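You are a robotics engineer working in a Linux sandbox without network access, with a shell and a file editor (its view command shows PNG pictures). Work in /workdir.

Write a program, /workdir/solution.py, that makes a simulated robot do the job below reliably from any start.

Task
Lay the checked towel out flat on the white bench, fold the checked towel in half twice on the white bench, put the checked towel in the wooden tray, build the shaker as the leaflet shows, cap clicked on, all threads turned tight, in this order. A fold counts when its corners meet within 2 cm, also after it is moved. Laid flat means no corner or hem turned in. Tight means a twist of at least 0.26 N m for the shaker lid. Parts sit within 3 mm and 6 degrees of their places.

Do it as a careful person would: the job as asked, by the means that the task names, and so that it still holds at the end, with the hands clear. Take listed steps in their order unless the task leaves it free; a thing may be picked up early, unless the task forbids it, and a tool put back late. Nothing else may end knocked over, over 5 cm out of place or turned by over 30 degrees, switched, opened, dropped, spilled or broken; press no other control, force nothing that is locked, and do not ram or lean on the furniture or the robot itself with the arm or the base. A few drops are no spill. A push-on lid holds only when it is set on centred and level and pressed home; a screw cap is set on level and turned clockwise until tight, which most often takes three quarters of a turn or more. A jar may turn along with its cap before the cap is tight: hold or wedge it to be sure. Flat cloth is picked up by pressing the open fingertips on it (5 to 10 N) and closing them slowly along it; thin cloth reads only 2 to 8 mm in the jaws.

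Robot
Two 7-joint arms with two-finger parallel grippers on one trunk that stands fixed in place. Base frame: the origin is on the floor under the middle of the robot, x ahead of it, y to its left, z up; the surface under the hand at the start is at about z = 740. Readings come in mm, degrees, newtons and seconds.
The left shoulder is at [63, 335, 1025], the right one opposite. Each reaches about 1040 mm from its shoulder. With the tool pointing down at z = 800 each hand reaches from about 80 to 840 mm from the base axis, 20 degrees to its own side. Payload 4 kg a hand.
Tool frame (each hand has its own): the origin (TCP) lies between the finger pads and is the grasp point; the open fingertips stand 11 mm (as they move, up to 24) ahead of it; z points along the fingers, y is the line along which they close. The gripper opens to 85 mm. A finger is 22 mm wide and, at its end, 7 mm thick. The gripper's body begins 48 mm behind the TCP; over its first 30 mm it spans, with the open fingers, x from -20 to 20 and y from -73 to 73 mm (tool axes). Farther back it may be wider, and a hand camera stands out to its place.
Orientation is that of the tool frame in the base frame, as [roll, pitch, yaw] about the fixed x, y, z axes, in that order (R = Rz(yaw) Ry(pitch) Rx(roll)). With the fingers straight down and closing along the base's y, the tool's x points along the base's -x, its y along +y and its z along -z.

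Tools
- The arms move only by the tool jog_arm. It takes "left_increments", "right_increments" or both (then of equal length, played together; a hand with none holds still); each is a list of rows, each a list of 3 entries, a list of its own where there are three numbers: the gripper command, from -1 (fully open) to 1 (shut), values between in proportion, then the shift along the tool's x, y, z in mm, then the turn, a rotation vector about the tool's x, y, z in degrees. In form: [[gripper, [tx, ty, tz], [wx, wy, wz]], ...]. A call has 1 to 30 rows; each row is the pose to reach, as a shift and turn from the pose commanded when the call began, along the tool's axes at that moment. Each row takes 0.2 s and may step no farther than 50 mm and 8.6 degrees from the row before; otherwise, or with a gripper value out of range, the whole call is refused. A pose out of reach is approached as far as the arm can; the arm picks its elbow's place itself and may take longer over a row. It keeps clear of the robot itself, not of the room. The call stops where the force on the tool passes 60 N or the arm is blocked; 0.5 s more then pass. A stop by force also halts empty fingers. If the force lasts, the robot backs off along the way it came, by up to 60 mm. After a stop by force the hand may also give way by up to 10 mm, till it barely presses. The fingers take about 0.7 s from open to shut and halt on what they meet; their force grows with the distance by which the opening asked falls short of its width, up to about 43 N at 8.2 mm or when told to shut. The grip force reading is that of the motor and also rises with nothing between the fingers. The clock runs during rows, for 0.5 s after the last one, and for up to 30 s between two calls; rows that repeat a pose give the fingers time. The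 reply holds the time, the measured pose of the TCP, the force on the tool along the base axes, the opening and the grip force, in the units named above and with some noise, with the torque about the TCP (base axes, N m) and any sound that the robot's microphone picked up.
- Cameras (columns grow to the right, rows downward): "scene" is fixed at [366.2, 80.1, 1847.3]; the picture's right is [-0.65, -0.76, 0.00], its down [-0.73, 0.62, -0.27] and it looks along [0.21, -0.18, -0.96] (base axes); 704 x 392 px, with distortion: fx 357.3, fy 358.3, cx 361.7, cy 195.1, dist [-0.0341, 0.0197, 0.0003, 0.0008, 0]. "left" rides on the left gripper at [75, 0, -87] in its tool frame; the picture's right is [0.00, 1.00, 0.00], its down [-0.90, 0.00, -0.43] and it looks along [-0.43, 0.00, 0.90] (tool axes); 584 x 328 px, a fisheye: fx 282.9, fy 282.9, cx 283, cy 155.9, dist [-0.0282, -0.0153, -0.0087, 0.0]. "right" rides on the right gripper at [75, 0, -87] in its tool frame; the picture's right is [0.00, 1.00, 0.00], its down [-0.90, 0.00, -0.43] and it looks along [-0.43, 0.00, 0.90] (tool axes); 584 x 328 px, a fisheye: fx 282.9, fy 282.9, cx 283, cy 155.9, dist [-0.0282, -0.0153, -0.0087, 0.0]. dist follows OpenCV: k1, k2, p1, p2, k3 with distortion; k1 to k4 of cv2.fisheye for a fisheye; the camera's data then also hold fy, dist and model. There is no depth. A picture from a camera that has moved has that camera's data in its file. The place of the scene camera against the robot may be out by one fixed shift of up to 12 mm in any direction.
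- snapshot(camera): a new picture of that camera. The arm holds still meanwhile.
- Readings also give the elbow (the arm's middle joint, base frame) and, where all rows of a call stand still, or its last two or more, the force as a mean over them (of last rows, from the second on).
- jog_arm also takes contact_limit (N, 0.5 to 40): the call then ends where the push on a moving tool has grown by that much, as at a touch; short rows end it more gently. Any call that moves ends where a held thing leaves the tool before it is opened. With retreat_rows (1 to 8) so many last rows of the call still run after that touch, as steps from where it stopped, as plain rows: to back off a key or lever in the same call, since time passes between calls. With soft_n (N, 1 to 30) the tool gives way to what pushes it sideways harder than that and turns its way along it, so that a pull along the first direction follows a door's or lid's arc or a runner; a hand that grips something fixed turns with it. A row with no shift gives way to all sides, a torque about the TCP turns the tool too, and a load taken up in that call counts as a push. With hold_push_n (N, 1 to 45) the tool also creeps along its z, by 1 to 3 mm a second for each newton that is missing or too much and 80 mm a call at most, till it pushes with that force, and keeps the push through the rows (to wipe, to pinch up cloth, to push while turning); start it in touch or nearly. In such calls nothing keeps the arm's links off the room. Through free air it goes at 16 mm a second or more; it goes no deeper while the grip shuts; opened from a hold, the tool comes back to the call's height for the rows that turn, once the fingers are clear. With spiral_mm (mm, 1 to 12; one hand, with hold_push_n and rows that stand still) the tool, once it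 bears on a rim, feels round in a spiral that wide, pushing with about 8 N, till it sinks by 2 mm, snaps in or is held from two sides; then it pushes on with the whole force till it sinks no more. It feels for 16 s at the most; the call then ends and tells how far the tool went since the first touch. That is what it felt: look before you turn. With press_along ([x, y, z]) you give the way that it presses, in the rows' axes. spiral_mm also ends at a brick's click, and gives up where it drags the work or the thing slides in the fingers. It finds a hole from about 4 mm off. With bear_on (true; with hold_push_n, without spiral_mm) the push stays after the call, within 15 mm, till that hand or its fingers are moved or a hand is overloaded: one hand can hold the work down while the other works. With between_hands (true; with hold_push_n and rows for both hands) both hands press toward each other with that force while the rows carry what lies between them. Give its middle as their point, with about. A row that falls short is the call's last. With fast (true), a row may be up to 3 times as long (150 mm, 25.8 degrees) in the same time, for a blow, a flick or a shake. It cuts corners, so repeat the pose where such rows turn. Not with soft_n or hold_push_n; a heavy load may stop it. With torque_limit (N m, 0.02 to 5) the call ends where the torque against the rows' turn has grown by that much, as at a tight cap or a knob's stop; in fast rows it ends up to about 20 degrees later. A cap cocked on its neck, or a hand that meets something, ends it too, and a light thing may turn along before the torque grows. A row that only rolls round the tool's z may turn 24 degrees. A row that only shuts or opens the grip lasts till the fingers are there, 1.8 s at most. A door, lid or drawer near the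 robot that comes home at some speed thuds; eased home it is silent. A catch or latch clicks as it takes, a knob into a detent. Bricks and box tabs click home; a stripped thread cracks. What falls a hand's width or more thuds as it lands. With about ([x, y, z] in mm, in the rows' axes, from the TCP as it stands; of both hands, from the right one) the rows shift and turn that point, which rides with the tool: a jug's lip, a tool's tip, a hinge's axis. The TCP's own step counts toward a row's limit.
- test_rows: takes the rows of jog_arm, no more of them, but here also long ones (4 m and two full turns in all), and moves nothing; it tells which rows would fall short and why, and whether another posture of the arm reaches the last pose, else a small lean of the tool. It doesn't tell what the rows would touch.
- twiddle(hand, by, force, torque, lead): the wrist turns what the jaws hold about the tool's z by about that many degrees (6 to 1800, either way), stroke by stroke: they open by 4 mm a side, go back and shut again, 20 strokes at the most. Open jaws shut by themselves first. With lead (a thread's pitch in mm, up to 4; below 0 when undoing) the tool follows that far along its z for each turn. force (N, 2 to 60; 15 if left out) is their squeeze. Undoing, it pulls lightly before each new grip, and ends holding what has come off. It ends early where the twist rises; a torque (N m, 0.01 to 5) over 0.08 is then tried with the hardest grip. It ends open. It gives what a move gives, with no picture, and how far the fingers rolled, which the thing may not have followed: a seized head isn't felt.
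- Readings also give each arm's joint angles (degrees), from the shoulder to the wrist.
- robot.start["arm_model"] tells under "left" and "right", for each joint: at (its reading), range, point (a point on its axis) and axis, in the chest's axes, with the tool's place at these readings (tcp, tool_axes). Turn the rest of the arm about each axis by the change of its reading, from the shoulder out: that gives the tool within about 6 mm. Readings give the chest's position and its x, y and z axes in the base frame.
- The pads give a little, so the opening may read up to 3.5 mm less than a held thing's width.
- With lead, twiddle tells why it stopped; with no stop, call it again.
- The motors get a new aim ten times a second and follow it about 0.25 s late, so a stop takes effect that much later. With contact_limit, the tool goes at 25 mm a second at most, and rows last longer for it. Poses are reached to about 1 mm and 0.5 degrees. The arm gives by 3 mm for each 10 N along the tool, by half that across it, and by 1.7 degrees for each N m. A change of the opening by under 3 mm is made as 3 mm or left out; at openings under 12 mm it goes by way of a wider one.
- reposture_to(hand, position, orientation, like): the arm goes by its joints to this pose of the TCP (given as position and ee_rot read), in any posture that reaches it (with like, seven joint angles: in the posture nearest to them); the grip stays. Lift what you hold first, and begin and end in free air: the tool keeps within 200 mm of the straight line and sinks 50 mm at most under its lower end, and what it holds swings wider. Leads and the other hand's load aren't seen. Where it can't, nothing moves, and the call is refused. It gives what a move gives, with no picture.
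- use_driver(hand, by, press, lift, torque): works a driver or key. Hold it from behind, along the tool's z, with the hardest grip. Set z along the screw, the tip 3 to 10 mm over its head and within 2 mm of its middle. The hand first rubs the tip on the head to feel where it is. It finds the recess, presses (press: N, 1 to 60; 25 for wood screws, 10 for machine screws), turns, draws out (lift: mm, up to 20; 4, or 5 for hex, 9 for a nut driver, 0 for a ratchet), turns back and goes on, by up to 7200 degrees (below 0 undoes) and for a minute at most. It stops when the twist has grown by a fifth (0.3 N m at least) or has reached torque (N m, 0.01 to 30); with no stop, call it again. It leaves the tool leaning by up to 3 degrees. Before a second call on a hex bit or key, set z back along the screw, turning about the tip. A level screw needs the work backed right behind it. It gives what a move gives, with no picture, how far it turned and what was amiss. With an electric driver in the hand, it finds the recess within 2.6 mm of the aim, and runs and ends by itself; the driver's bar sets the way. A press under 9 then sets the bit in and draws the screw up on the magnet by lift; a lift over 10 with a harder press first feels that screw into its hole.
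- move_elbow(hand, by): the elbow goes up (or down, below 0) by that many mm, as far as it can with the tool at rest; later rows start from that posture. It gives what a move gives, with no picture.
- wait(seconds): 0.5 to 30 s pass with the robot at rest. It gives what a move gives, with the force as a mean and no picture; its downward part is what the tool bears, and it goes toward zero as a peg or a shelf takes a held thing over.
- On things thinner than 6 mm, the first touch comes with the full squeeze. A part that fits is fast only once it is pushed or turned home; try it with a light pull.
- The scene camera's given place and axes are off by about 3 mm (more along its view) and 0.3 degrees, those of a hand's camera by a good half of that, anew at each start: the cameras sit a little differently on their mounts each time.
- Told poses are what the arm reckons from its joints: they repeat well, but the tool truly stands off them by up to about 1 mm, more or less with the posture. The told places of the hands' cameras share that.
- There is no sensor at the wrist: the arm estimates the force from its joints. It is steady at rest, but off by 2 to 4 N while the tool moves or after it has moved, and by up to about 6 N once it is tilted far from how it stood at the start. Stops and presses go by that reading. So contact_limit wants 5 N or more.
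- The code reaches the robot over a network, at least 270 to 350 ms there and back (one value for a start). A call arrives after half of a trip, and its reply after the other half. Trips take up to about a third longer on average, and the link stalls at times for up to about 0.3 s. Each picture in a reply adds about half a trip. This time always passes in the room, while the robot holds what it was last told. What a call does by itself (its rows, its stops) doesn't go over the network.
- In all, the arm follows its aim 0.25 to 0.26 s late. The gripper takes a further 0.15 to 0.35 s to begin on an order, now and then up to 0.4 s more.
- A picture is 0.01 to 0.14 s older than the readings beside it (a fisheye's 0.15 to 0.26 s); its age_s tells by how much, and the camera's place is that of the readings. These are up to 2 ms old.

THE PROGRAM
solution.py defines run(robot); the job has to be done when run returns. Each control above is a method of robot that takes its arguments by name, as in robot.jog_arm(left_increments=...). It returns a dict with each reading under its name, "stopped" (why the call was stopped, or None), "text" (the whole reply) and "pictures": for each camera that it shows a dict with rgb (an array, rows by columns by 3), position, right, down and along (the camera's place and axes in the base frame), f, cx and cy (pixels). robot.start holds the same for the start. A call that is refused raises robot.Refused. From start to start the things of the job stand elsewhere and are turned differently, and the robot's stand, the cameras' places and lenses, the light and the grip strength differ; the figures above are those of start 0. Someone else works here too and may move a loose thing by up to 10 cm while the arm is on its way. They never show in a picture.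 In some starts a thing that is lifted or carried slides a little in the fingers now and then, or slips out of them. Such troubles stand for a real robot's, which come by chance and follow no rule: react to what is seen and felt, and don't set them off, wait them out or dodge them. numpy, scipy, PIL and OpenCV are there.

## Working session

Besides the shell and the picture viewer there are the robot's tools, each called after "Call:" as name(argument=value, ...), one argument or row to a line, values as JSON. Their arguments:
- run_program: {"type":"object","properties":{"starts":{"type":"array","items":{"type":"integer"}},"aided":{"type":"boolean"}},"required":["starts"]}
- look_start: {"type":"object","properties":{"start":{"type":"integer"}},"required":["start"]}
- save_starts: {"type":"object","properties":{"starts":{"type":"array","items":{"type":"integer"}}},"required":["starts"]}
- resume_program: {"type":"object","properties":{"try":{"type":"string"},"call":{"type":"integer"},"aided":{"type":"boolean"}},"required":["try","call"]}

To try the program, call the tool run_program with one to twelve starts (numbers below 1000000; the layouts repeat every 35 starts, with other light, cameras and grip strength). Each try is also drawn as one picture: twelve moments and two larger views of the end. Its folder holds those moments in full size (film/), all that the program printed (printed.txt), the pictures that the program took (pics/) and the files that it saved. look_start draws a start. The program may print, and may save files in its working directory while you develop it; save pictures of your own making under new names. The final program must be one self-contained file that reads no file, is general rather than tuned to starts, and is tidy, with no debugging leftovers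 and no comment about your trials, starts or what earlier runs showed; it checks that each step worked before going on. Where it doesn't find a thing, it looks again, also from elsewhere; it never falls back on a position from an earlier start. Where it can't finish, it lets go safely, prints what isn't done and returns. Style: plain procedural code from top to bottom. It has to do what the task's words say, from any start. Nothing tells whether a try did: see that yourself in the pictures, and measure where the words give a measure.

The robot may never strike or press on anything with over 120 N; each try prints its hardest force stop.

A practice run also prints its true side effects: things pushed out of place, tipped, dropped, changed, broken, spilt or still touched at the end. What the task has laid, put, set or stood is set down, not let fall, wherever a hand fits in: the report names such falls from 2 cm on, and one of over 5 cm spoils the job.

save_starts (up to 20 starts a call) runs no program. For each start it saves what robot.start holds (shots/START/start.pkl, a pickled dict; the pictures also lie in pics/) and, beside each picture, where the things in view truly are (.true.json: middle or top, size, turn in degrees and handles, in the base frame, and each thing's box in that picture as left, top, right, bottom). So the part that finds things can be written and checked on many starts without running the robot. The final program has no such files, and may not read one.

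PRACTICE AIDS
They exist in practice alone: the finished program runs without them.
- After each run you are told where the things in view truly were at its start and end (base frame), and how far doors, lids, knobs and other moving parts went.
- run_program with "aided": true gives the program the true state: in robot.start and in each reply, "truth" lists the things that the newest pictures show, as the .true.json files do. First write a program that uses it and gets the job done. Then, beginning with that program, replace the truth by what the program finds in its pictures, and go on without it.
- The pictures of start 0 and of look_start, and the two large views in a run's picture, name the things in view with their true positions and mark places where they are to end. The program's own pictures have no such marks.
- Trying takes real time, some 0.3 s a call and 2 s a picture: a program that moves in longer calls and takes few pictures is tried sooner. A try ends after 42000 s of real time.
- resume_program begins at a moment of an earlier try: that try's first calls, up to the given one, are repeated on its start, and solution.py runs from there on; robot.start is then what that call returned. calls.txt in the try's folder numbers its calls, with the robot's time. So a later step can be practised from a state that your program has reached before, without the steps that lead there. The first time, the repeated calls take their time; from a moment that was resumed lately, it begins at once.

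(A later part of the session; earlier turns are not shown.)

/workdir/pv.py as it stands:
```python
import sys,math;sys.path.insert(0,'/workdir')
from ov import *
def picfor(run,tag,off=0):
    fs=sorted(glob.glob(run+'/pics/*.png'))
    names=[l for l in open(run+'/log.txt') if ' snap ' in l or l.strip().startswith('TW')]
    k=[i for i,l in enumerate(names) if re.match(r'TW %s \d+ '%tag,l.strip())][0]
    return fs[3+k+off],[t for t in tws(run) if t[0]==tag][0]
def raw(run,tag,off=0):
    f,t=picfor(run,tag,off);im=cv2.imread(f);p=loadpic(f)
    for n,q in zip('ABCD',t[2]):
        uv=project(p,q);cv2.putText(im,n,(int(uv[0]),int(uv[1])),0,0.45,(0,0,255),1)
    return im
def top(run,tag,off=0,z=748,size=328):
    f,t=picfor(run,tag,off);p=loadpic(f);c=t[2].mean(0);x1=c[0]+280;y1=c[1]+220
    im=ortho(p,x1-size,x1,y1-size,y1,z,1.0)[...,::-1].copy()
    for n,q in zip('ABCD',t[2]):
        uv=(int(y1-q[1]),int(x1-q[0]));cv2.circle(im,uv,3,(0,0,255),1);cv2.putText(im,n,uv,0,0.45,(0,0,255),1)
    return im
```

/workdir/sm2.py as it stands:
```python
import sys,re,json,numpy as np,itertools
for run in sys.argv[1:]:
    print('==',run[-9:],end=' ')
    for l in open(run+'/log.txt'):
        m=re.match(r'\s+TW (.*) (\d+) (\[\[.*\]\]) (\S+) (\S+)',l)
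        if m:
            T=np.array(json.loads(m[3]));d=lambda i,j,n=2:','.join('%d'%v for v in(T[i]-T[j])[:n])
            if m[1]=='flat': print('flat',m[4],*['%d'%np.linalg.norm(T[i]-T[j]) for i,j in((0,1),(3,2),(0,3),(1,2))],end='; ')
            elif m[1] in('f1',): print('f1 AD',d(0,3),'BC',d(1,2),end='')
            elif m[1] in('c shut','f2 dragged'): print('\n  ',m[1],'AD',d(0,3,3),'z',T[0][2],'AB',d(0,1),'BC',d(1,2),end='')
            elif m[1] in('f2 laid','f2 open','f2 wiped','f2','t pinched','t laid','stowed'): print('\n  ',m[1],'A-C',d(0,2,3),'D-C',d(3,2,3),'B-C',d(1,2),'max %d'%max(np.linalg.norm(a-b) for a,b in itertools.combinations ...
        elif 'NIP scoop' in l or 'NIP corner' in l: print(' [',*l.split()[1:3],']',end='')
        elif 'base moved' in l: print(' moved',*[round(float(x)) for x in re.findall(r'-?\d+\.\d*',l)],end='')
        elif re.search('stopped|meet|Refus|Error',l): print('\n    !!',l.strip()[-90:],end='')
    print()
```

Call:
run_program(
  starts=[0,9,24,20,11,7,27,1,12,2,14,17],
  aided=true,
)

```text
start 0: the program ran to its end; ended at 203 s after 83 calls; force stops 0; side effects: none; picture: runs/025_start0/film.png
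truly, at the start (base frame, mm): checked towel middle [554.0, -120.0, 743.0], its own corners [[347.0, 43.0, 744.0], [586.0, -129.0, 743.0], [723.0, -298.0, 741.0], [488.0, -103.0, 742.0]], 57% lying open; white bench top [680.0, 210.0, 740.0], turned -90.0 degrees; linen tray top [576.0, 215.0, 746.0], turned -75.0 degrees; shaker bottle middle [656.0, -438.0, 823.0], turned -16.0 degrees; wire mixing ball middle [441.0, -326.0, 768.0], turned -88.0 degrees; strainer middle [531.0, -323.0, 767.0], turned -88.0 degrees; carry ring middle [533.0, -407.0, 752.0], turned -88.0 degrees; shaker lid middle [409.0, -460.0, 764.0], turned -154.0 degrees; spout cap middle [663.0, -356.0, 758.0], turned 114.0 degrees; grey draining board middle [533.0, -365.0, 746.0], turned -88.0 degrees; wooden tray middle [576.0, 215.0, 752.0], turned -75.0 degrees
truly, at the end (base frame, mm): checked towel middle [497.0, 94.0, 759.0], its own corners [[418.0, 62.0, 741.0], [374.0, -46.0, 753.0], [352.0, 65.0, 741.0], [513.0, 306.0, 770.0]], 47% lying open; white bench top [680.0, 210.0, 740.0], turned -90.0 degrees; linen tray top [575.0, 216.0, 746.0], turned -75.0 degrees; shaker bottle middle [656.0, -438.0, 823.0], turned -16.0 degrees; wire mixing ball middle [441.0, -326.0, 768.0], turned -88.0 degrees; strainer middle [531.0, -323.0, 767.0], turned -88.0 degrees; carry ring middle [533.0, -407.0, 752.0], turned -88.0 degrees; shaker lid middle [409.0, -460.0, 764.0], turned -154.0 degrees; spout cap middle [663.0, -356.0, 758.0], turned 114.0 degrees; wooden tray middle [575.0, 216.0, 752.0], turned -75.0 degrees; grey draining board middle [533.0, -365.0, 746.0], turned -88.0 degrees; pink t-shirt middle [521.0, 483.0, 773.0], its own corners (two of the hem, then the upper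 outer ends) [[516.0, 485.0, 768.0], [520.0, 457.0, 741.0], [539.0, 532.0, 741.0], [565.0, 384.0, 741.0]], the middle of its top edge [593.0, 473.0, 742.0], 18% lying open; shaker leaflet middle [896.0, -166.0, 873.0], turned -96.0 degrees

start 9: the program ran to its end; ended at 196 s after 80 calls; force stops 0; side effects: checked towel on the floor; picture: runs/025_start9/film.png
truly, at the start (base frame, mm): checked towel middle [504.0, -220.0, 743.0], its own corners [[297.0, -57.0, 744.0], [536.0, -229.0, 743.0], [673.0, -398.0, 741.0], [438.0, -203.0, 742.0]], 57% lying open; white bench top [630.0, 110.0, 740.0], turned -90.0 degrees; linen tray top [483.0, 143.0, 746.0], turned -94.0 degrees; shaker bottle middle [601.0, -507.0, 823.0], turned 33.0 degrees; wire mixing ball middle [379.0, -415.0, 768.0], turned -90.0 degrees; strainer middle [469.0, -415.0, 767.0], turned -90.0 degrees; carry ring middle [468.0, -499.0, 752.0], turned -90.0 degrees; shaker lid middle [371.0, -499.0, 767.0], turned -90.0 degrees; spout cap middle [554.0, -415.0, 758.0], turned -90.0 degrees; wooden tray middle [483.0, 143.0, 752.0], turned -94.0 degrees; grey draining board middle [469.0, -457.0, 746.0], turned -90.0 degrees; shaker leaflet middle [805.0, -263.0, 873.0], turned -89.0 degrees
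truly, at the end (base frame, mm): checked towel middle [266.0, -41.0, 28.0], its own corners [[312.0, -129.0, 41.0], [223.0, 92.0, 46.0], [145.0, -36.0, 47.0], [189.0, -137.0, 12.0]], 25% lying open; white bench top [630.0, 110.0, 740.0], turned -90.0 degrees; linen tray top [483.0, 143.0, 746.0], turned -94.0 degrees; shaker bottle middle [601.0, -507.0, 823.0], turned 33.0 degrees; wire mixing ball middle [379.0, -415.0, 768.0], turned -90.0 degrees; strainer middle [469.0, -415.0, 767.0], turned -90.0 degrees; carry ring middle [468.0, -499.0, 752.0], turned -90.0 degrees; shaker lid middle [371.0, -499.0, 767.0], turned -90.0 degrees; spout cap middle [554.0, -415.0, 758.0], turned -90.0 degrees; grey draining board middle [469.0, -457.0, 746.0], turned -90.0 degrees; wooden tray middle [483.0, 143.0, 752.0], turned -94.0 degrees; pink t-shirt middle [471.0, 383.0, 773.0], its own corners (two of the hem, then the upper outer ends) [[466.0, 385.0, 768.0], [470.0, 357.0, 741.0], [489.0, 432.0, 741.0], [515.0, 284.0, 741.0]], the middle of its top edge [543.0, 373.0, 742.0], 18% lying open; shaker leaflet middle [805.0, -263.0, 873.0], turned -89.0 degrees
  return _methods._mean(a, axis=axis, dtype=dtype,
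  ret = ret.dtype.type(ret / rcount)
  r = _umath_linalg.det(a, signature=signature)
EXC numpy.linalg.LinAlgError: SVD did not converge

start 24: the program ran to its end; ended at 199 s after 83 calls; force stops 0; side effects: none; picture: runs/025_start24/film.png
truly, at the start (base frame, mm): checked towel middle [504.0, -170.0, 743.0], its own corners [[297.0, -7.0, 744.0], [536.0, -179.0, 743.0], [673.0, -348.0, 741.0], [438.0, -153.0, 742.0]], 57% lying open; white bench top [630.0, 160.0, 740.0], turned -90.0 degrees; linen tray top [548.0, 128.0, 746.0], turned -99.0 degrees; shaker bottle middle [550.0, -448.0, 823.0], turned -90.0 degrees; wire mixing ball middle [370.0, -368.0, 768.0], turned -90.0 degrees; strainer middle [647.0, -388.0, 759.0], turned 102.0 degrees; carry ring middle [467.0, -454.0, 752.0], turned 167.0 degrees; shaker lid middle [375.0, -457.0, 767.0], turned -180.0 degrees; spout cap middle [680.0, -467.0, 750.0], turned -64.0 degrees; wooden tray middle [548.0, 128.0, 752.0], turned -99.0 degrees; grey draining board middle [460.0, -410.0, 746.0], turned -90.0 degrees
truly, at the end (base frame, mm): checked towel middle [547.0, 146.0, 753.0], its own corners [[451.0, 82.0, 756.0], [433.0, 87.0, 749.0], [433.0, 79.0, 751.0], [460.0, 42.0, 747.0]], 27% lying open; white bench top [630.0, 160.0, 740.0], turned -90.0 degrees; linen tray top [547.0, 129.0, 746.0], turned -99.0 degrees; shaker bottle middle [550.0, -448.0, 823.0], turned -90.0 degrees; wire mixing ball middle [370.0, -368.0, 768.0], turned -90.0 degrees; strainer middle [647.0, -388.0, 759.0], turned 102.0 degrees; carry ring middle [467.0, -454.0, 752.0], turned 167.0 degrees; shaker lid middle [375.0, -457.0, 767.0], turned -180.0 degrees; spout cap middle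 [680.0, -467.0, 750.0], turned -64.0 degrees; wooden tray middle [547.0, 129.0, 752.0], turned -99.0 degrees; grey draining board middle [460.0, -410.0, 746.0], turned -90.0 degrees; pink t-shirt middle [471.0, 433.0, 773.0], its own corners (two of the hem, then the upper outer ends) [[466.0, 435.0, 768.0], [470.0, 407.0, 741.0], [489.0, 482.0, 741.0], [515.0, 334.0, 741.0]], the middle of its top edge [543.0, 423.0, 742.0], 18% lying open; shaker leaflet middle [832.0, -263.0, 873.0], turned -85.0 degrees

start 20: the program ran to its end; ended at 192 s after 81 calls; force stops 0; side effects: none; picture: runs/025_start20/film.png
truly, at the start (base frame, mm): checked towel middle [454.0, -170.0, 743.0], its own corners [[247.0, -7.0, 744.0], [486.0, -179.0, 743.0], [623.0, -348.0, 741.0], [388.0, -153.0, 742.0]], 57% lying open; white bench top [580.0, 160.0, 740.0], turned -90.0 degrees; linen tray top [465.0, 153.0, 746.0], turned -93.0 degrees; shaker bottle middle [637.0, -453.0, 815.0], turned 126.0 degrees; wire mixing ball middle [359.0, -403.0, 767.0], turned -75.0 degrees; strainer middle [398.0, -375.0, 767.0], turned -94.0 degrees; carry ring middle [390.0, -458.0, 752.0], turned -94.0 degrees; shaker lid middle [245.0, -492.0, 763.0], turned 131.0 degrees; spout cap middle [268.0, -394.0, 758.0], turned 14.0 degrees; grey draining board middle [395.0, -416.0, 746.0], turned -94.0 degrees; wooden tray middle [465.0, 153.0, 752.0], turned -93.0 degrees; shaker leaflet middle [762.0, -171.0, 873.0], turned -93.0 degrees
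truly, at the end (base frame, mm): checked towel middle [454.0, 162.0, 752.0], its own corners [[366.0, 98.0, 752.0], [340.0, 90.0, 747.0], [340.0, 88.0, 749.0], [370.0, 79.0, 750.0]], 27% lying open; white bench top [580.0, 160.0, 740.0], turned -90.0 degrees; linen tray top [465.0, 155.0, 746.0], turned -93.0 degrees; shaker bottle middle [637.0, -453.0, 815.0], turned 126.0 degrees; wire mixing ball middle [359.0, -403.0, 767.0], turned -75.0 degrees; strainer middle [398.0, -375.0, 767.0], turned -94.0 degrees; carry ring middle [390.0, -458.0, 752.0], turned -94.0 degrees; shaker lid middle [245.0, -492.0, 763.0], turned 131.0 degrees; spout cap middle [268.0, -394.0, 758.0], turned 14.0 degrees; wooden tray middle [465.0, 155.0, 752.0], turned -93.0 degrees; grey draining board middle [395.0, -416.0, 746.0], turned -94.0 degrees; pink t-shirt middle [421.0, 433.0, 773.0], its own corners (two of the hem, then the upper outer ends) [[416.0, 435.0, 768.0], [420.0, 407.0, 741.0], [439.0, 482.0, 741.0], [465.0, 334.0, 741.0]], the middle of its top edge [493.0, 423.0, 742.0], 18% lying open; shaker leaflet middle [762.0, -171.0, 873.0], turned -93.0 degrees

start 11: the program ran to its end; ended at 214 s after 83 calls; force stops 0; side effects: none; picture: runs/025_start11/film.png
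truly, at the start (base frame, mm): checked towel middle [504.0, -220.0, 743.0], its own corners [[297.0, -57.0, 744.0], [536.0, -229.0, 743.0], [673.0, -398.0, 741.0], [438.0, -203.0, 742.0]], 57% lying open; white bench top [630.0, 110.0, 740.0], turned -90.0 degrees; linen tray top [595.0, 62.0, 746.0], turned -88.0 degrees; shaker bottle middle [550.0, -451.0, 823.0], turned -75.0 degrees; wire mixing ball middle [338.0, -453.0, 767.0], turned 34.0 degrees; strainer middle [460.0, -418.0, 767.0], turned -90.0 degrees; carry ring middle [458.0, -502.0, 752.0], turned -90.0 degrees; shaker lid middle [343.0, -545.0, 764.0], turned 120.0 degrees; spout cap middle [663.0, -490.0, 750.0], turned 34.0 degrees; grey draining board middle [460.0, -460.0, 746.0], turned -90.0 degrees; wooden tray middle [595.0, 62.0, 752.0], turned -88.0 degrees
truly, at the end (base frame, mm): checked towel middle [563.0, 88.0, 755.0], its own corners [[499.0, 3.0, 756.0], [457.0, 35.0, 775.0], [458.0, 40.0, 775.0], [496.0, -15.0, 749.0]], 25% lying open; white bench top [630.0, 110.0, 740.0], turned -90.0 degrees; linen tray top [595.0, 66.0, 746.0], turned -88.0 degrees; shaker bottle middle [556.0, -452.0, 823.0], turned -75.0 degrees; wire mixing ball middle [340.0, -452.0, 767.0], turned 34.0 degrees; strainer middle [476.0, -425.0, 767.0], turned -105.0 degrees; carry ring middle [464.0, -502.0, 752.0], turned -91.0 degrees; shaker lid middle [343.0, -545.0, 764.0], turned 119.0 degrees; spout cap middle [663.0, -490.0, 750.0], turned 34.0 degrees; wooden tray middle [595.0, 66.0, 752.0], turned -88.0 degrees; grey draining board middle [466.0, -460.0, 746.0], turned -91.0 degrees; pink t-shirt middle [471.0, 383.0, 773.0], its own corners (two of the hem, then the upper outer ends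) [[466.0, 385.0, 768.0], [470.0, 357.0, 741.0], [489.0, 432.0, 741.0], [515.0, 284.0, 741.0]], the middle of its top edge [543.0, 373.0, 742.0], 18% lying open; shaker leaflet middle [830.0, -311.0, 873.0], turned -88.0 degrees

start 7: the program ran to its end; ended at 205 s after 83 calls; force stops 0; side effects: none; picture: runs/025_start7/film.png
truly, at the start (base frame, mm): checked towel middle [554.0, -120.0, 743.0], its own corners [[347.0, 43.0, 744.0], [586.0, -129.0, 743.0], [723.0, -298.0, 741.0], [488.0, -103.0, 742.0]], 57% lying open; white bench top [680.0, 210.0, 740.0], turned -90.0 degrees; linen tray top [652.0, 212.0, 746.0], turned -116.0 degrees; shaker bottle middle [618.0, -389.0, 823.0], turned -174.0 degrees; wire mixing ball middle [386.0, -332.0, 767.0], turned -121.0 degrees; strainer middle [503.0, -319.0, 767.0], turned -91.0 degrees; carry ring middle [501.0, -403.0, 752.0], turned -91.0 degrees; shaker lid middle [404.0, -402.0, 767.0], turned -91.0 degrees; spout cap middle [588.0, -320.0, 758.0], turned -91.0 degrees; grey draining board middle [503.0, -361.0, 746.0], turned -91.0 degrees; wooden tray middle [652.0, 212.0, 752.0], turned -116.0 degrees
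truly, at the end (base frame, mm): checked towel middle [643.0, 224.0, 752.0], its own corners [[550.0, 186.0, 753.0], [507.0, 196.0, 747.0], [503.0, 190.0, 749.0], [550.0, 154.0, 755.0]], 28% lying open; white bench top [680.0, 210.0, 740.0], turned -90.0 degrees; linen tray top [652.0, 213.0, 746.0], turned -116.0 degrees; shaker bottle middle [618.0, -389.0, 823.0], turned -174.0 degrees; wire mixing ball middle [386.0, -332.0, 767.0], turned -121.0 degrees; strainer middle [503.0, -319.0, 767.0], turned -91.0 degrees; carry ring middle [501.0, -403.0, 752.0], turned -91.0 degrees; shaker lid middle [404.0, -402.0, 767.0], turned -91.0 degrees; spout cap middle [588.0, -320.0, 758.0], turned -91.0 degrees; wooden tray middle [652.0, 213.0, 752.0], turned -116.0 degrees; grey draining board middle [503.0, -361.0, 746.0], turned -91.0 degrees; pink t-shirt middle [521.0, 483.0, 773.0], its own corners (two of the hem, then the upper outer ends) [[516.0, 485.0, 768.0], [520.0, 457.0, 741.0], [539.0, 532.0, 741.0], [565.0, 384.0, 741.0]], the middle of its top edge [593.0, 473.0, 742.0], 18% lying open; shaker leaflet middle [874.0, -229.0, 873.0], turned -92.0 degrees

start 27: the program ran to its end; ended at 204 s after 84 calls; force stops 0; side effects: none; picture: runs/025_start27/film.png
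truly, at the start (base frame, mm): checked towel middle [604.0, -70.0, 743.0], its own corners [[397.0, 93.0, 744.0], [636.0, -79.0, 743.0], [773.0, -248.0, 741.0], [538.0, -53.0, 742.0]], 57% lying open; white bench top [730.0, 260.0, 740.0], turned -90.0 degrees; linen tray top [641.0, 288.0, 746.0], turned -82.0 degrees; shaker bottle middle [646.0, -349.0, 823.0], turned -88.0 degrees; wire mixing ball middle [464.0, -275.0, 768.0], turned -88.0 degrees; strainer middle [554.0, -272.0, 767.0], turned -88.0 degrees; carry ring middle [555.0, -356.0, 752.0], turned -88.0 degrees; shaker lid middle [404.0, -348.0, 764.0], turned 65.0 degrees; spout cap middle [828.0, -358.0, 750.0], turned -16.0 degrees; grey draining board middle [555.0, -314.0, 746.0], turned -88.0 degrees; wooden tray middle [641.0, 288.0, 752.0], turned -82.0 degrees
truly, at the end (base frame, mm): checked towel middle [626.0, 306.0, 752.0], its own corners [[562.0, 206.0, 752.0], [511.0, 219.0, 747.0], [511.0, 223.0, 749.0], [575.0, 195.0, 747.0]], 28% lying open; white bench top [730.0, 260.0, 740.0], turned -90.0 degrees; linen tray top [641.0, 288.0, 746.0], turned -82.0 degrees; shaker bottle middle [646.0, -349.0, 823.0], turned -88.0 degrees; wire mixing ball middle [464.0, -275.0, 768.0], turned -88.0 degrees; strainer middle [554.0, -272.0, 767.0], turned -88.0 degrees; carry ring middle [555.0, -356.0, 752.0], turned -88.0 degrees; shaker lid middle [404.0, -348.0, 764.0], turned 65.0 degrees; spout cap middle [828.0, -358.0, 750.0], turned -16.0 degrees; wooden tray middle [641.0, 288.0, 752.0], turned -82.0 degrees; grey draining board middle [555.0, -314.0, 746.0], turned -88.0 degrees; pink t-shirt middle [571.0, 533.0, 773.0], its own corners (two of the hem, then the upper outer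 ends) [[566.0, 535.0, 768.0], [570.0, 507.0, 741.0], [589.0, 582.0, 741.0], [615.0, 434.0, 741.0]], the middle of its top edge [643.0, 523.0, 742.0], 18% lying open

start 1: the program ran to its end; ended at 136 s after 52 calls; force stops 0; side effects: checked towel is still touched; picture: runs/025_start1/film.png
truly, at the start (base frame, mm): checked towel middle [604.0, -120.0, 743.0], its own corners [[397.0, 43.0, 744.0], [636.0, -129.0, 743.0], [773.0, -298.0, 741.0], [538.0, -103.0, 742.0]], 57% lying open; white bench top [730.0, 210.0, 740.0], turned -90.0 degrees; linen tray top [607.0, 223.0, 746.0], turned -98.0 degrees; shaker bottle middle [650.0, -398.0, 823.0], turned -90.0 degrees; wire mixing ball middle [470.0, -318.0, 768.0], turned -90.0 degrees; strainer middle [560.0, -318.0, 767.0], turned -90.0 degrees; carry ring middle [558.0, -402.0, 752.0], turned -90.0 degrees; shaker lid middle [446.0, -442.0, 765.0], turned -126.0 degrees; spout cap middle [748.0, -433.0, 750.0], turned 161.0 degrees; grey draining board middle [560.0, -360.0, 746.0], turned -90.0 degrees
truly, at the end (base frame, mm): checked towel middle [461.0, -98.0, 741.0], its own corners [[368.0, 68.0, 737.0], [357.0, -235.0, 720.0], [355.0, -251.0, 722.0], [360.0, 63.0, 736.0]], 49% lying open; white bench top [730.0, 210.0, 740.0], turned -90.0 degrees; linen tray top [607.0, 223.0, 746.0], turned -98.0 degrees; shaker bottle middle [650.0, -398.0, 823.0], turned -90.0 degrees; wire mixing ball middle [470.0, -318.0, 768.0], turned -90.0 degrees; strainer middle [561.0, -318.0, 767.0], turned -91.0 degrees; carry ring middle [558.0, -402.0, 752.0], turned -90.0 degrees; shaker lid middle [446.0, -442.0, 765.0], turned -126.0 degrees; spout cap middle [748.0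, -433.0, 750.0], turned 161.0 degrees; wooden tray middle [607.0, 223.0, 752.0], turned -98.0 degrees; grey draining board middle [560.0, -360.0, 746.0], turned -90.0 degrees; shaker leaflet middle [938.0, -220.0, 873.0], turned -84.0 degrees
EXC RuntimeError: no grip

start 12: the program ran to its end; ended at 184 s after 80 calls; force stops 0; side effects: checked towel on the floor; picture: runs/025_start12/film.png
truly, at the start (base frame, mm): checked towel middle [554.0, -120.0, 743.0], its own corners [[347.0, 43.0, 744.0], [586.0, -129.0, 743.0], [723.0, -298.0, 741.0], [488.0, -103.0, 742.0]], 57% lying open; white bench top [680.0, 210.0, 740.0], turned -90.0 degrees; linen tray top [601.0, 196.0, 746.0], turned -94.0 degrees; shaker bottle middle [692.0, -368.0, 815.0], turned -129.0 degrees; wire mixing ball middle [430.0, -367.0, 767.0], turned 108.0 degrees; strainer middle [517.0, -321.0, 767.0], turned -87.0 degrees; carry ring middle [567.0, -411.0, 752.0], turned 131.0 degrees; shaker lid middle [422.0, -444.0, 767.0], turned -91.0 degrees; spout cap middle [346.0, -375.0, 750.0], turned 140.0 degrees; grey draining board middle [519.0, -363.0, 746.0], turned -87.0 degrees; wooden tray middle [601.0, 196.0, 752.0], turned -94.0 degrees
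truly, at the end (base frame, mm): checked towel middle [328.0, -7.0, 18.0], its own corners [[231.0, 54.0, 60.0], [480.0, 111.0, 1.0], [401.0, 56.0, 1.0], [192.0, -123.0, 3.0]], 29% lying open; white bench top [680.0, 210.0, 740.0], turned -90.0 degrees; linen tray top [601.0, 196.0, 746.0], turned -94.0 degrees; shaker bottle middle [692.0, -368.0, 815.0], turned -129.0 degrees; wire mixing ball middle [430.0, -367.0, 767.0], turned 108.0 degrees; strainer middle [517.0, -321.0, 767.0], turned -87.0 degrees; carry ring middle [567.0, -411.0, 752.0], turned 131.0 degrees; shaker lid middle [422.0, -444.0, 767.0], turned -91.0 degrees; spout cap middle [346.0, -375.0, 750.0], turned 140.0 degrees; grey draining board middle [519.0, -363.0, 746.0], turned -87.0 degrees; wooden tray middle [601.0, 196.0, 752.0], turned -94.0 degrees; shaker leaflet middle [870.0, -174.0, 873.0], turned -83.0 degrees
  return _methods._mean(a, axis=axis, dtype=dtype,
  ret = ret.dtype.type(ret / rcount)
  r = _umath_linalg.det(a, signature=signature)
EXC numpy.linalg.LinAlgError: SVD did not converge

start 2: the program ran to its end; ended at 202 s after 82 calls; force stops 0; side effects: none; picture: runs/025_start2/film.png
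truly, at the start (base frame, mm): checked towel middle [604.0, -220.0, 743.0], its own corners [[397.0, -57.0, 744.0], [636.0, -229.0, 743.0], [773.0, -398.0, 741.0], [538.0, -203.0, 742.0]], 57% lying open; white bench top [730.0, 110.0, 740.0], turned -90.0 degrees; linen tray top [698.0, 138.0, 746.0], turned -99.0 degrees; shaker bottle middle [668.0, -516.0, 823.0], turned -124.0 degrees; wire mixing ball middle [470.0, -418.0, 768.0], turned -90.0 degrees; strainer middle [560.0, -418.0, 767.0], turned -90.0 degrees; carry ring middle [558.0, -502.0, 752.0], turned -90.0 degrees; shaker lid middle [427.0, -483.0, 767.0], turned -173.0 degrees; spout cap middle [472.0, -562.0, 750.0], turned -161.0 degrees; wooden tray middle [698.0, 138.0, 752.0], turned -99.0 degrees; grey draining board middle [560.0, -460.0, 746.0], turned -90.0 degrees
truly, at the end (base frame, mm): checked towel middle [690.0, 142.0, 753.0], its own corners [[616.0, 79.0, 753.0], [567.0, 85.0, 747.0], [566.0, 77.0, 749.0], [613.0, 56.0, 749.0]], 27% lying open; white bench top [730.0, 110.0, 740.0], turned -90.0 degrees; linen tray top [698.0, 140.0, 746.0], turned -99.0 degrees; shaker bottle middle [668.0, -516.0, 823.0], turned -124.0 degrees; wire mixing ball middle [470.0, -418.0, 768.0], turned -90.0 degrees; strainer middle [560.0, -418.0, 767.0], turned -90.0 degrees; carry ring middle [558.0, -502.0, 752.0], turned -90.0 degrees; shaker lid middle [427.0, -483.0, 767.0], turned -173.0 degrees; spout cap middle [472.0, -562.0, 750.0], turned -161.0 degrees; wooden tray middle [698.0, 140.0, 752.0], turned -99.0 degrees; grey draining board middle [560.0, -460.0, 746.0], turned -90.0 degrees; pink t-shirt middle [571.0, 383.0, 773.0], its own corners (two of the hem, then the upper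 outer ends) [[566.0, 385.0, 768.0], [570.0, 357.0, 741.0], [589.0, 432.0, 741.0], [615.0, 284.0, 741.0]], the middle of its top edge [643.0, 373.0, 742.0], 18% lying open; shaker leaflet middle [943.0, -322.0, 873.0], turned -91.0 degrees

start 14: the program ran to its end; ended at 201 s after 84 calls; force stops 0; side effects: none; picture: runs/025_start14/film.png
truly, at the start (base frame, mm): checked towel middle [504.0, -120.0, 743.0], its own corners [[297.0, 43.0, 744.0], [536.0, -129.0, 743.0], [673.0, -298.0, 741.0], [438.0, -103.0, 742.0]], 57% lying open; white bench top [630.0, 210.0, 740.0], turned -90.0 degrees; linen tray top [490.0, 222.0, 746.0], turned -84.0 degrees; shaker bottle middle [681.0, -453.0, 815.0], turned 141.0 degrees; wire mixing ball middle [370.0, -318.0, 768.0], turned -90.0 degrees; strainer middle [460.0, -318.0, 767.0], turned -90.0 degrees; carry ring middle [693.0, -360.0, 744.0], turned 85.0 degrees; shaker lid middle [309.0, -379.0, 764.0], turned -1.0 degrees; spout cap middle [363.0, -466.0, 750.0], turned 48.0 degrees; wooden tray middle [490.0, 222.0, 752.0], turned -84.0 degrees; grey draining board middle [460.0, -360.0, 746.0], turned -90.0 degrees
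truly, at the end (base frame, mm): checked towel middle [478.0, 248.0, 751.0], its own corners [[395.0, 174.0, 763.0], [358.0, 182.0, 747.0], [358.0, 173.0, 749.0], [415.0, 151.0, 766.0]], 28% lying open; white bench top [630.0, 210.0, 740.0], turned -90.0 degrees; linen tray top [490.0, 224.0, 746.0], turned -84.0 degrees; shaker bottle middle [681.0, -453.0, 815.0], turned 141.0 degrees; wire mixing ball middle [370.0, -318.0, 768.0], turned -90.0 degrees; strainer middle [460.0, -318.0, 767.0], turned -90.0 degrees; carry ring middle [693.0, -360.0, 744.0], turned 85.0 degrees; shaker lid middle [309.0, -379.0, 764.0], turned -1.0 degrees; spout cap middle [363.0, -466.0, 750.0], turned 48.0 degrees; wooden tray middle [490.0, 224.0, 752.0], turned -84.0 degrees; grey draining board middle [460.0, -360.0, 746.0], turned -90.0 degrees; pink t-shirt middle [471.0, 483.0, 773.0], its own corners (two of the hem, then the upper outer ends) [[466.0, 485.0, 768.0], [470.0, 457.0, 741.0], [489.0, 532.0, 741.0], [515.0, 384.0, 741.0]], the middle of its top edge [543.0, 473.0, 742.0], 18% lying open; shaker leaflet middle [861.0, -235.0, 873.0], turned -88.0 degrees

start 17: the program ran to its end; ended at 190 s after 81 calls; force stops 0; side effects: checked towel is still touched; picture: runs/025_start17/film.png
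truly, at the start (base frame, mm): checked towel middle [454.0, -220.0, 743.0], its own corners [[247.0, -57.0, 744.0], [486.0, -229.0, 743.0], [623.0, -398.0, 741.0], [388.0, -203.0, 742.0]], 57% lying open; white bench top [580.0, 110.0, 740.0], turned -90.0 degrees; linen tray top [469.0, 131.0, 746.0], turned -78.0 degrees; shaker bottle middle [495.0, -505.0, 823.0], turned -90.0 degrees; wire mixing ball middle [315.0, -424.0, 768.0], turned -90.0 degrees; strainer middle [596.0, -502.0, 759.0], turned -90.0 degrees; carry ring middle [404.0, -509.0, 752.0], turned -90.0 degrees; shaker lid middle [307.0, -508.0, 767.0], turned -90.0 degrees; spout cap middle [628.0, -424.0, 750.0], turned -145.0 degrees; grey draining board middle [405.0, -467.0, 746.0], turned -90.0 degrees; wooden tray middle [469.0, 131.0, 752.0], turned -78.0 degrees
truly, at the end (base frame, mm): checked towel middle [399.0, -375.0, 812.0], its own corners [[348.0, -417.0, 775.0], [425.0, -241.0, 751.0], [403.0, -241.0, 743.0], [313.0, -399.0, 803.0]], 19% lying open; white bench top [580.0, 110.0, 740.0], turned -90.0 degrees; linen tray top [469.0, 131.0, 746.0], turned -78.0 degrees; shaker bottle middle [497.0, -508.0, 823.0], turned -89.0 degrees; wire mixing ball middle [315.0, -432.0, 768.0], turned -90.0 degrees; strainer middle [596.0, -502.0, 759.0], turned -90.0 degrees; carry ring middle [405.0, -514.0, 752.0], turned -89.0 degrees; shaker lid middle [309.0, -516.0, 767.0], turned -89.0 degrees; spout cap middle [628.0, -424.0, 750.0], turned -145.0 degrees; grey draining board middle [406.0, -472.0, 746.0], turned -89.0 degrees; wooden tray middle [469.0, 131.0, 752.0], turned -78.0 degrees; shaker leaflet middle [785.0, -276.0, 873.0], turned -92.0 degrees
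EXC RuntimeError: lost
```

```bash
cd /workdir; python sm2.py runs/025_start{0,9,24,20,11,7,27,1,12,2,14,17} | grep -v "t pinched\|t laid"
```

```text
== 25_start0 flat 0.96 279 315 441 446; f1 AD -1,9 BC 0,16 [ corner 2.7 ]
   c shut AD 6,-6,-16 z 753 AB 4,277 BC 1,15 [ scoop 5.2 ]
   f2 dragged AD 8,-2,-16 z 871 AB -2,74 BC 5,12 moved 6 116
   f2 laid A-C 27,26,55 D-C 19,25,71 B-C 6,14 max 77
   f2 open A-C 21,33,58 D-C 17,24,71 B-C 3,14 max 76
   f2 wiped A-C 16,16,60 D-C 13,5,74 B-C 4,15 max 75
   f2 A-C 91,161,46 D-C 88,144,48 B-C 7,12 max 190 [ scoop 2.1 ]
   stowed A-C 66,-3,0 D-C 161,241,29 B-C 22,-111 max 378
== 25_start9 flat 0.98 310 315 441 428; f1 AD -2,6 BC -1,6 [ corner 2.3 ]
   c shut AD -3,-2,-4 z 754 AB -23,278 BC 2,6 [ scoop 0.0 ] [ scoop 0.0 ] [ scoop 0.0 ]
   f2 dragged AD -3,0,-4 z 875 AB 44,-69 BC 0,1 moved -48 268
   f2 laid A-C 12,94,296 D-C 15,93,300 B-C 21,33 max 314
   f2 open A-C 167,-93,-6 D-C 44,-101,-35 B-C 78,128 max 238
   f2 wiped A-C 167,-93,-6 D-C 44,-101,-35 B-C 78,128 max 238
   f2 A-C 167,-93,-6 D-C 44,-101,-35 B-C 78,128 max 238
    !! raise LinAlgError("SVD did not converge")
    !! numpy.linalg.LinAlgError: SVD did not converge
== 5_start24 flat 0.99 294 316 452 442; f1 AD 0,7 BC 1,16 [ corner 3.1 ]
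   c shut AD 2,1,-1 z 755 AB -12,287 BC 2,15 [ scoop 3.6 ]
   f2 dragged AD 2,1,0 z 895 AB -6,81 BC 4,13 moved 0 108
   f2 laid A-C 3,23,48 D-C 1,23,47 B-C 6,14 max 53
   f2 open A-C -7,16,55 D-C -7,13,54 B-C 4,14 max 57
   f2 wiped A-C -5,-5,42 D-C -1,-3,41 B-C 5,13 max 44
   f2 A-C -4,-16,27 D-C 4,-43,17 B-C 5,14 max 58 [ scoop 12.9 ]
   stowed A-C 18,3,5 D-C 27,-37,-4 B-C 0,8 max 52
== 5_start20 flat 1.0 313 314 449 445; f1 AD -1,9 BC 0,10 [ corner 2.8 ]
   c shut AD 3,1,0 z 756 AB -8,290 BC 4,10
    !! w 9 (right hand): the held thing left the tool; the commanded pose is now the measured one [ scoop 1.5 ]
   f2 dragged AD 3,1,1 z 876 AB -5,96 BC 3,7 moved 0 100
   f2 laid A-C -6,11,72 D-C -9,11,70 B-C 4,6 max 74
   f2 open A-C -3,9,76 D-C -5,7,73 B-C 5,6 max 78
   f2 wiped A-C -3,-6,47 D-C 0,-12,41 B-C 6,6 max 51
   f2 A-C -3,-6,47 D-C 0,-12,41 B-C 6,6 max 51 [ scoop 2.0 ]
   stowed A-C 26,10,3 D-C 30,-9,1 B-C 0,2 max 32
== 5_start11 flat 1.0 276 315 446 453; f1 AD 6,3 BC 0,9 [ corner 2.8 ]
   c shut AD 17,-12,-24 z 751 AB 13,278 BC 4,3 [ scoop 2.0 ]
   f2 dragged AD 16,-5,-27 z 888 AB 17,64 BC 4,1 moved -5 133
   f2 laid A-C 15,36,77 D-C -1,36,104 B-C 5,5 max 112
   f2 open A-C 14,14,123 D-C 2,11,123 B-C 1,3 max 125
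   f2 wiped A-C 17,-15,114 D-C 10,-13,122 B-C 2,3 max 124
   f2 A-C -1,-39,76 D-C -7,-60,59 B-C 2,2 max 87 [ scoop 2.8 ]
   stowed A-C 41,-37,-19 D-C 38,-55,-26 B-C -1,-5 max 71
== 25_start7 flat 1.0 305 314 454 451; f1 AD -1,8 BC 1,10 [ corner 2.5 ]
   c shut AD 4,-3,-9 z 753 AB -6,290 BC 1,10 [ scoop 1.5 ]
   f2 dragged AD 5,-1,-9 z 870 AB -12,79 BC 2,7 moved 6 114
   f2 laid A-C 6,25,77 D-C 0,23,85 B-C -1,8 max 88
   f2 open A-C 7,14,68 D-C 11,0,108 B-C 1,8 max 109
   f2 wiped A-C 5,10,67 D-C 6,-24,92 B-C 1,7 max 97
   f2 A-C 5,11,63 D-C 2,-32,70 B-C 1,7 max 80 [ scoop 2.1 ]
   stowed A-C 47,-4,4 D-C 47,-36,6 B-C 4,6 max 60
== 5_start27 flat 1.0 309 315 458 457; f1 AD -2,8 BC -1,8 [ corner 3.5 ]
   c shut AD 0,1,0 z 755 AB -11,295 BC 3,8 [ scoop 1.9 ]
   f2 dragged AD 1,1,0 z 898 AB -3,65 BC 2,6 moved -2 130
   f2 laid A-C 19,5,78 D-C 18,4,77 B-C 11,4 max 84
   f2 open A-C 2,0,91 D-C 0,-2,90 B-C 8,5 max 93
   f2 wiped A-C -5,-23,94 D-C -7,-25,93 B-C 4,6 max 100
   f2 A-C -7,-49,60 D-C -9,-48,53 B-C 5,5 max 82 [ scoop 3.5 ]
   stowed A-C 51,-17,3 D-C 64,-28,-2 B-C 0,-4 max 69
== 25_start1 flat 0.99 300 315 451 445; f1 AD 4,7 BC 1,16 [ corner 0.0 ]
   c shut AD 7,5,-3 z 724 AB 4,300 BC 1,16 [ scoop 2.1 ]
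    !! if min(gap('left'), gap('right')) < 0.5: raise RuntimeError('no grip')
    !! RuntimeError: no grip
== 5_start12 flat 0.98 311 314 425 444; f1 AD 2,8 BC -2,7 [ corner 2.3 ]
   c shut AD 4,1,1 z 754 AB -8,285 BC -1,11 [ scoop 0.0 ] [ scoop 0.0 ] [ scoop 0.0 ]
   f2 dragged AD 4,1,2 z 874 AB -27,-13 BC 15,11 moved 12 208
   f2 laid A-C 25,-34,252 D-C 21,-35,251 B-C -4,11 max 255
   f2 open A-C 22,-37,283 D-C 9,-38,272 B-C -1,17 max 286
   f2 wiped A-C 30,-30,300 D-C 21,-28,300 B-C -5,10 max 302
   f2 A-C -170,-2,59 D-C -209,-179,2 B-C 79,55 max 371
    !! raise LinAlgError("SVD did not converge")
    !! numpy.linalg.LinAlgError: SVD did not converge
== 25_start2 flat 0.96 297 315 396 450; f1 AD 1,11 BC 0,13 [ corner 3.2 ]
   c shut AD 2,3,2 z 754 AB -7,295 BC 2,12 [ scoop 2.1 ]
   f2 dragged AD 2,1,3 z 879 AB -3,84 BC 2,7 moved 0 110
   f2 laid A-C 9,28,60 D-C 7,27,57 B-C 8,10 max 66
   f2 open A-C 18,-1,89 D-C 12,1,97 B-C 2,9 max 97
   f2 wiped A-C 9,-14,61 D-C 1,-26,48 B-C 2,9 max 64
   f2 A-C 9,-14,61 D-C 1,-26,48 B-C 2,9 max 64 [ scoop 2.5 ]
   stowed A-C 50,2,4 D-C 47,-21,0 B-C 1,8 max 54
== 5_start14 flat 1.0 302 312 432 432; f1 AD 0,14 BC 1,14 [ corner 2.8 ]
   c shut AD 11,-6,-14 z 756 AB 12,276 BC 2,14 [ scoop 4.8 ]
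   f2 dragged AD 13,-2,-14 z 857 AB 9,77 BC 2,11 moved 2 116
   f2 laid A-C 26,13,64 D-C 12,12,77 B-C 15,12 max 81
   f2 open A-C 18,30,68 D-C 8,21,82 B-C 5,11 max 85
   f2 wiped A-C 4,-19,70 D-C 11,-24,77 B-C 5,11 max 82
   f2 A-C 1,-26,58 D-C 1,-44,51 B-C 5,11 max 73 [ scoop 3.2 ]
   stowed A-C 37,1,14 D-C 57,-22,17 B-C 0,9 max 67
== 5_start17 flat 1.0 295 315 455 448; f1 AD -1,7 BC 2,16 [ corner 2.4 ]
   c shut AD 1,0,-3 z 752 AB -11,283 BC 6,14 [ scoop 2.4 ]
   f2 dragged AD 1,0,-3 z 896 AB -4,68 BC 5,11 moved 2 120
   f2 laid A-C 18,19,50 D-C 17,18,52 B-C 10,13 max 57
   f2 open A-C 12,17,58 D-C 12,15,59 B-C 7,12 max 62
   f2 wiped A-C 20,-2,49 D-C 18,-8,55 B-C 11,12 max 60
   f2 A-C -43,-189,25 D-C -91,-194,57 B-C 3,2 max 224 [ scoop 0.0 ] [ scoop 1.2 ]
    !! raise RuntimeError("lost")
    !! RuntimeError: lost
```

```bash
cd /workdir; cat > /tmp/v.py <<'E'
import sys;sys.path.insert(0,'/workdir')
from pv import *
rows=[]
for s in (24,20,27,2):
    run='runs/025_start%d'%s
    rows.append(np.hstack([raw(run,'f2 dragged'),raw(run,'f2 laid'),raw(run,'f2 laid',1),raw(run,'f2')]))
rows.append(np.hstack([raw('runs/025_start%d'%s,'f2 pinched') for s in (9,12,20,24)]))
cv2.imwrite('/tmp/a.png',cv2.resize(np.vstack(rows),None,fx=0.72,fy=0.72,interpolation=cv2.INTER_AREA))
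E
python /tmp/v.py; grep -E "TW (f1|c|f2)|rod" runs/025_start{24,9}/log.txt | cut -c1-170
```

```text
runs/025_start24/log.txt:   TW f1 42 [[257, 5, 721], [256, -300, 723], [255, -316, 724], [257, -2, 725]] 0.51 760.0
runs/025_start24/log.txt:   >> rod [468.51734789 -12.6192836 ] [ 469.50004759 -287.73046813] 40 True
runs/025_start24/log.txt:   TW c shut 47 [[251, -10, 755], [263, -297, 713], [261, -312, 711], [249, -11, 756]] 0.49 760.0
runs/025_start24/log.txt:   TW f2 pinched 54 [[251, -10, 755], [258, -293, 717], [256, -309, 717], [250, -11, 756]] 0.47 773.0
runs/025_start24/log.txt:   TW f2 dragged 57 [[251, -112, 895], [257, -193, 711], [253, -206, 708], [249, -113, 895]] 0.25 911.0
runs/025_start24/log.txt:   TW f2 laid 60 [[251, -183, 761], [254, -192, 714], [248, -206, 713], [249, -183, 760]] 0.24 794.0
runs/025_start24/log.txt:   TW f2 open 63 [[247, -197, 762], [258, -199, 710], [254, -213, 707], [247, -200, 761]] 0.23 795.0
runs/025_start24/log.txt:   TW f2 wiped 65 [[247, -218, 751], [257, -200, 711], [252, -213, 709], [251, -216, 750]] 0.24 796.0
runs/025_start24/log.txt:   TW f2 70 [[249, -229, 734], [258, -199, 710], [253, -213, 707], [257, -256, 724]] 0.26 796.0
runs/025_start9/log.txt:   TW f1 42 [[255, -33, 722], [253, -347, 723], [254, -353, 726], [257, -39, 727]] 0.51 760.0
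runs/025_start9/log.txt:   >> rod [468.2579932  -51.14694969] [ 469.5020161 -330.4281605] 40 True
runs/025_start9/log.txt:   TW c shut 47 [[249, -47, 754], [272, -325, 688], [270, -331, 688], [252, -45, 758]] 0.43 769.0
runs/025_start9/log.txt:   TW f2 pinched 64 [[249, -47, 754], [269, -326, 688], [267, -332, 688], [252, -45, 758]] 0.43 768.0
runs/025_start9/log.txt:   TW f2 dragged 67 [[250, -151, 875], [206, -82, 584], [206, -83, 581], [253, -151, 879]] 0.13 880.0
runs/025_start9/log.txt:   TW f2 laid 70 [[203, -66, 758], [212, -127, 456], [191, -160, 462], [206, -67, 762]] 0.13 764.0
runs/025_start9/log.txt:   TW f2 open 73 [[312, -129, 41], [223, 92, 46], [145, -36, 47], [189, -137, 12]] 0.25 84.0
runs/025_start9/log.txt:   TW f2 wiped 75 [[312, -129, 41], [223, 92, 46], [145, -36, 47], [189, -137, 12]] 0.25 84.0
runs/025_start9/log.txt:   TW f2 80 [[312, -129, 41], [223, 92, 46], [145, -36, 47], [189, -137, 12]] 0.25 84.0
```

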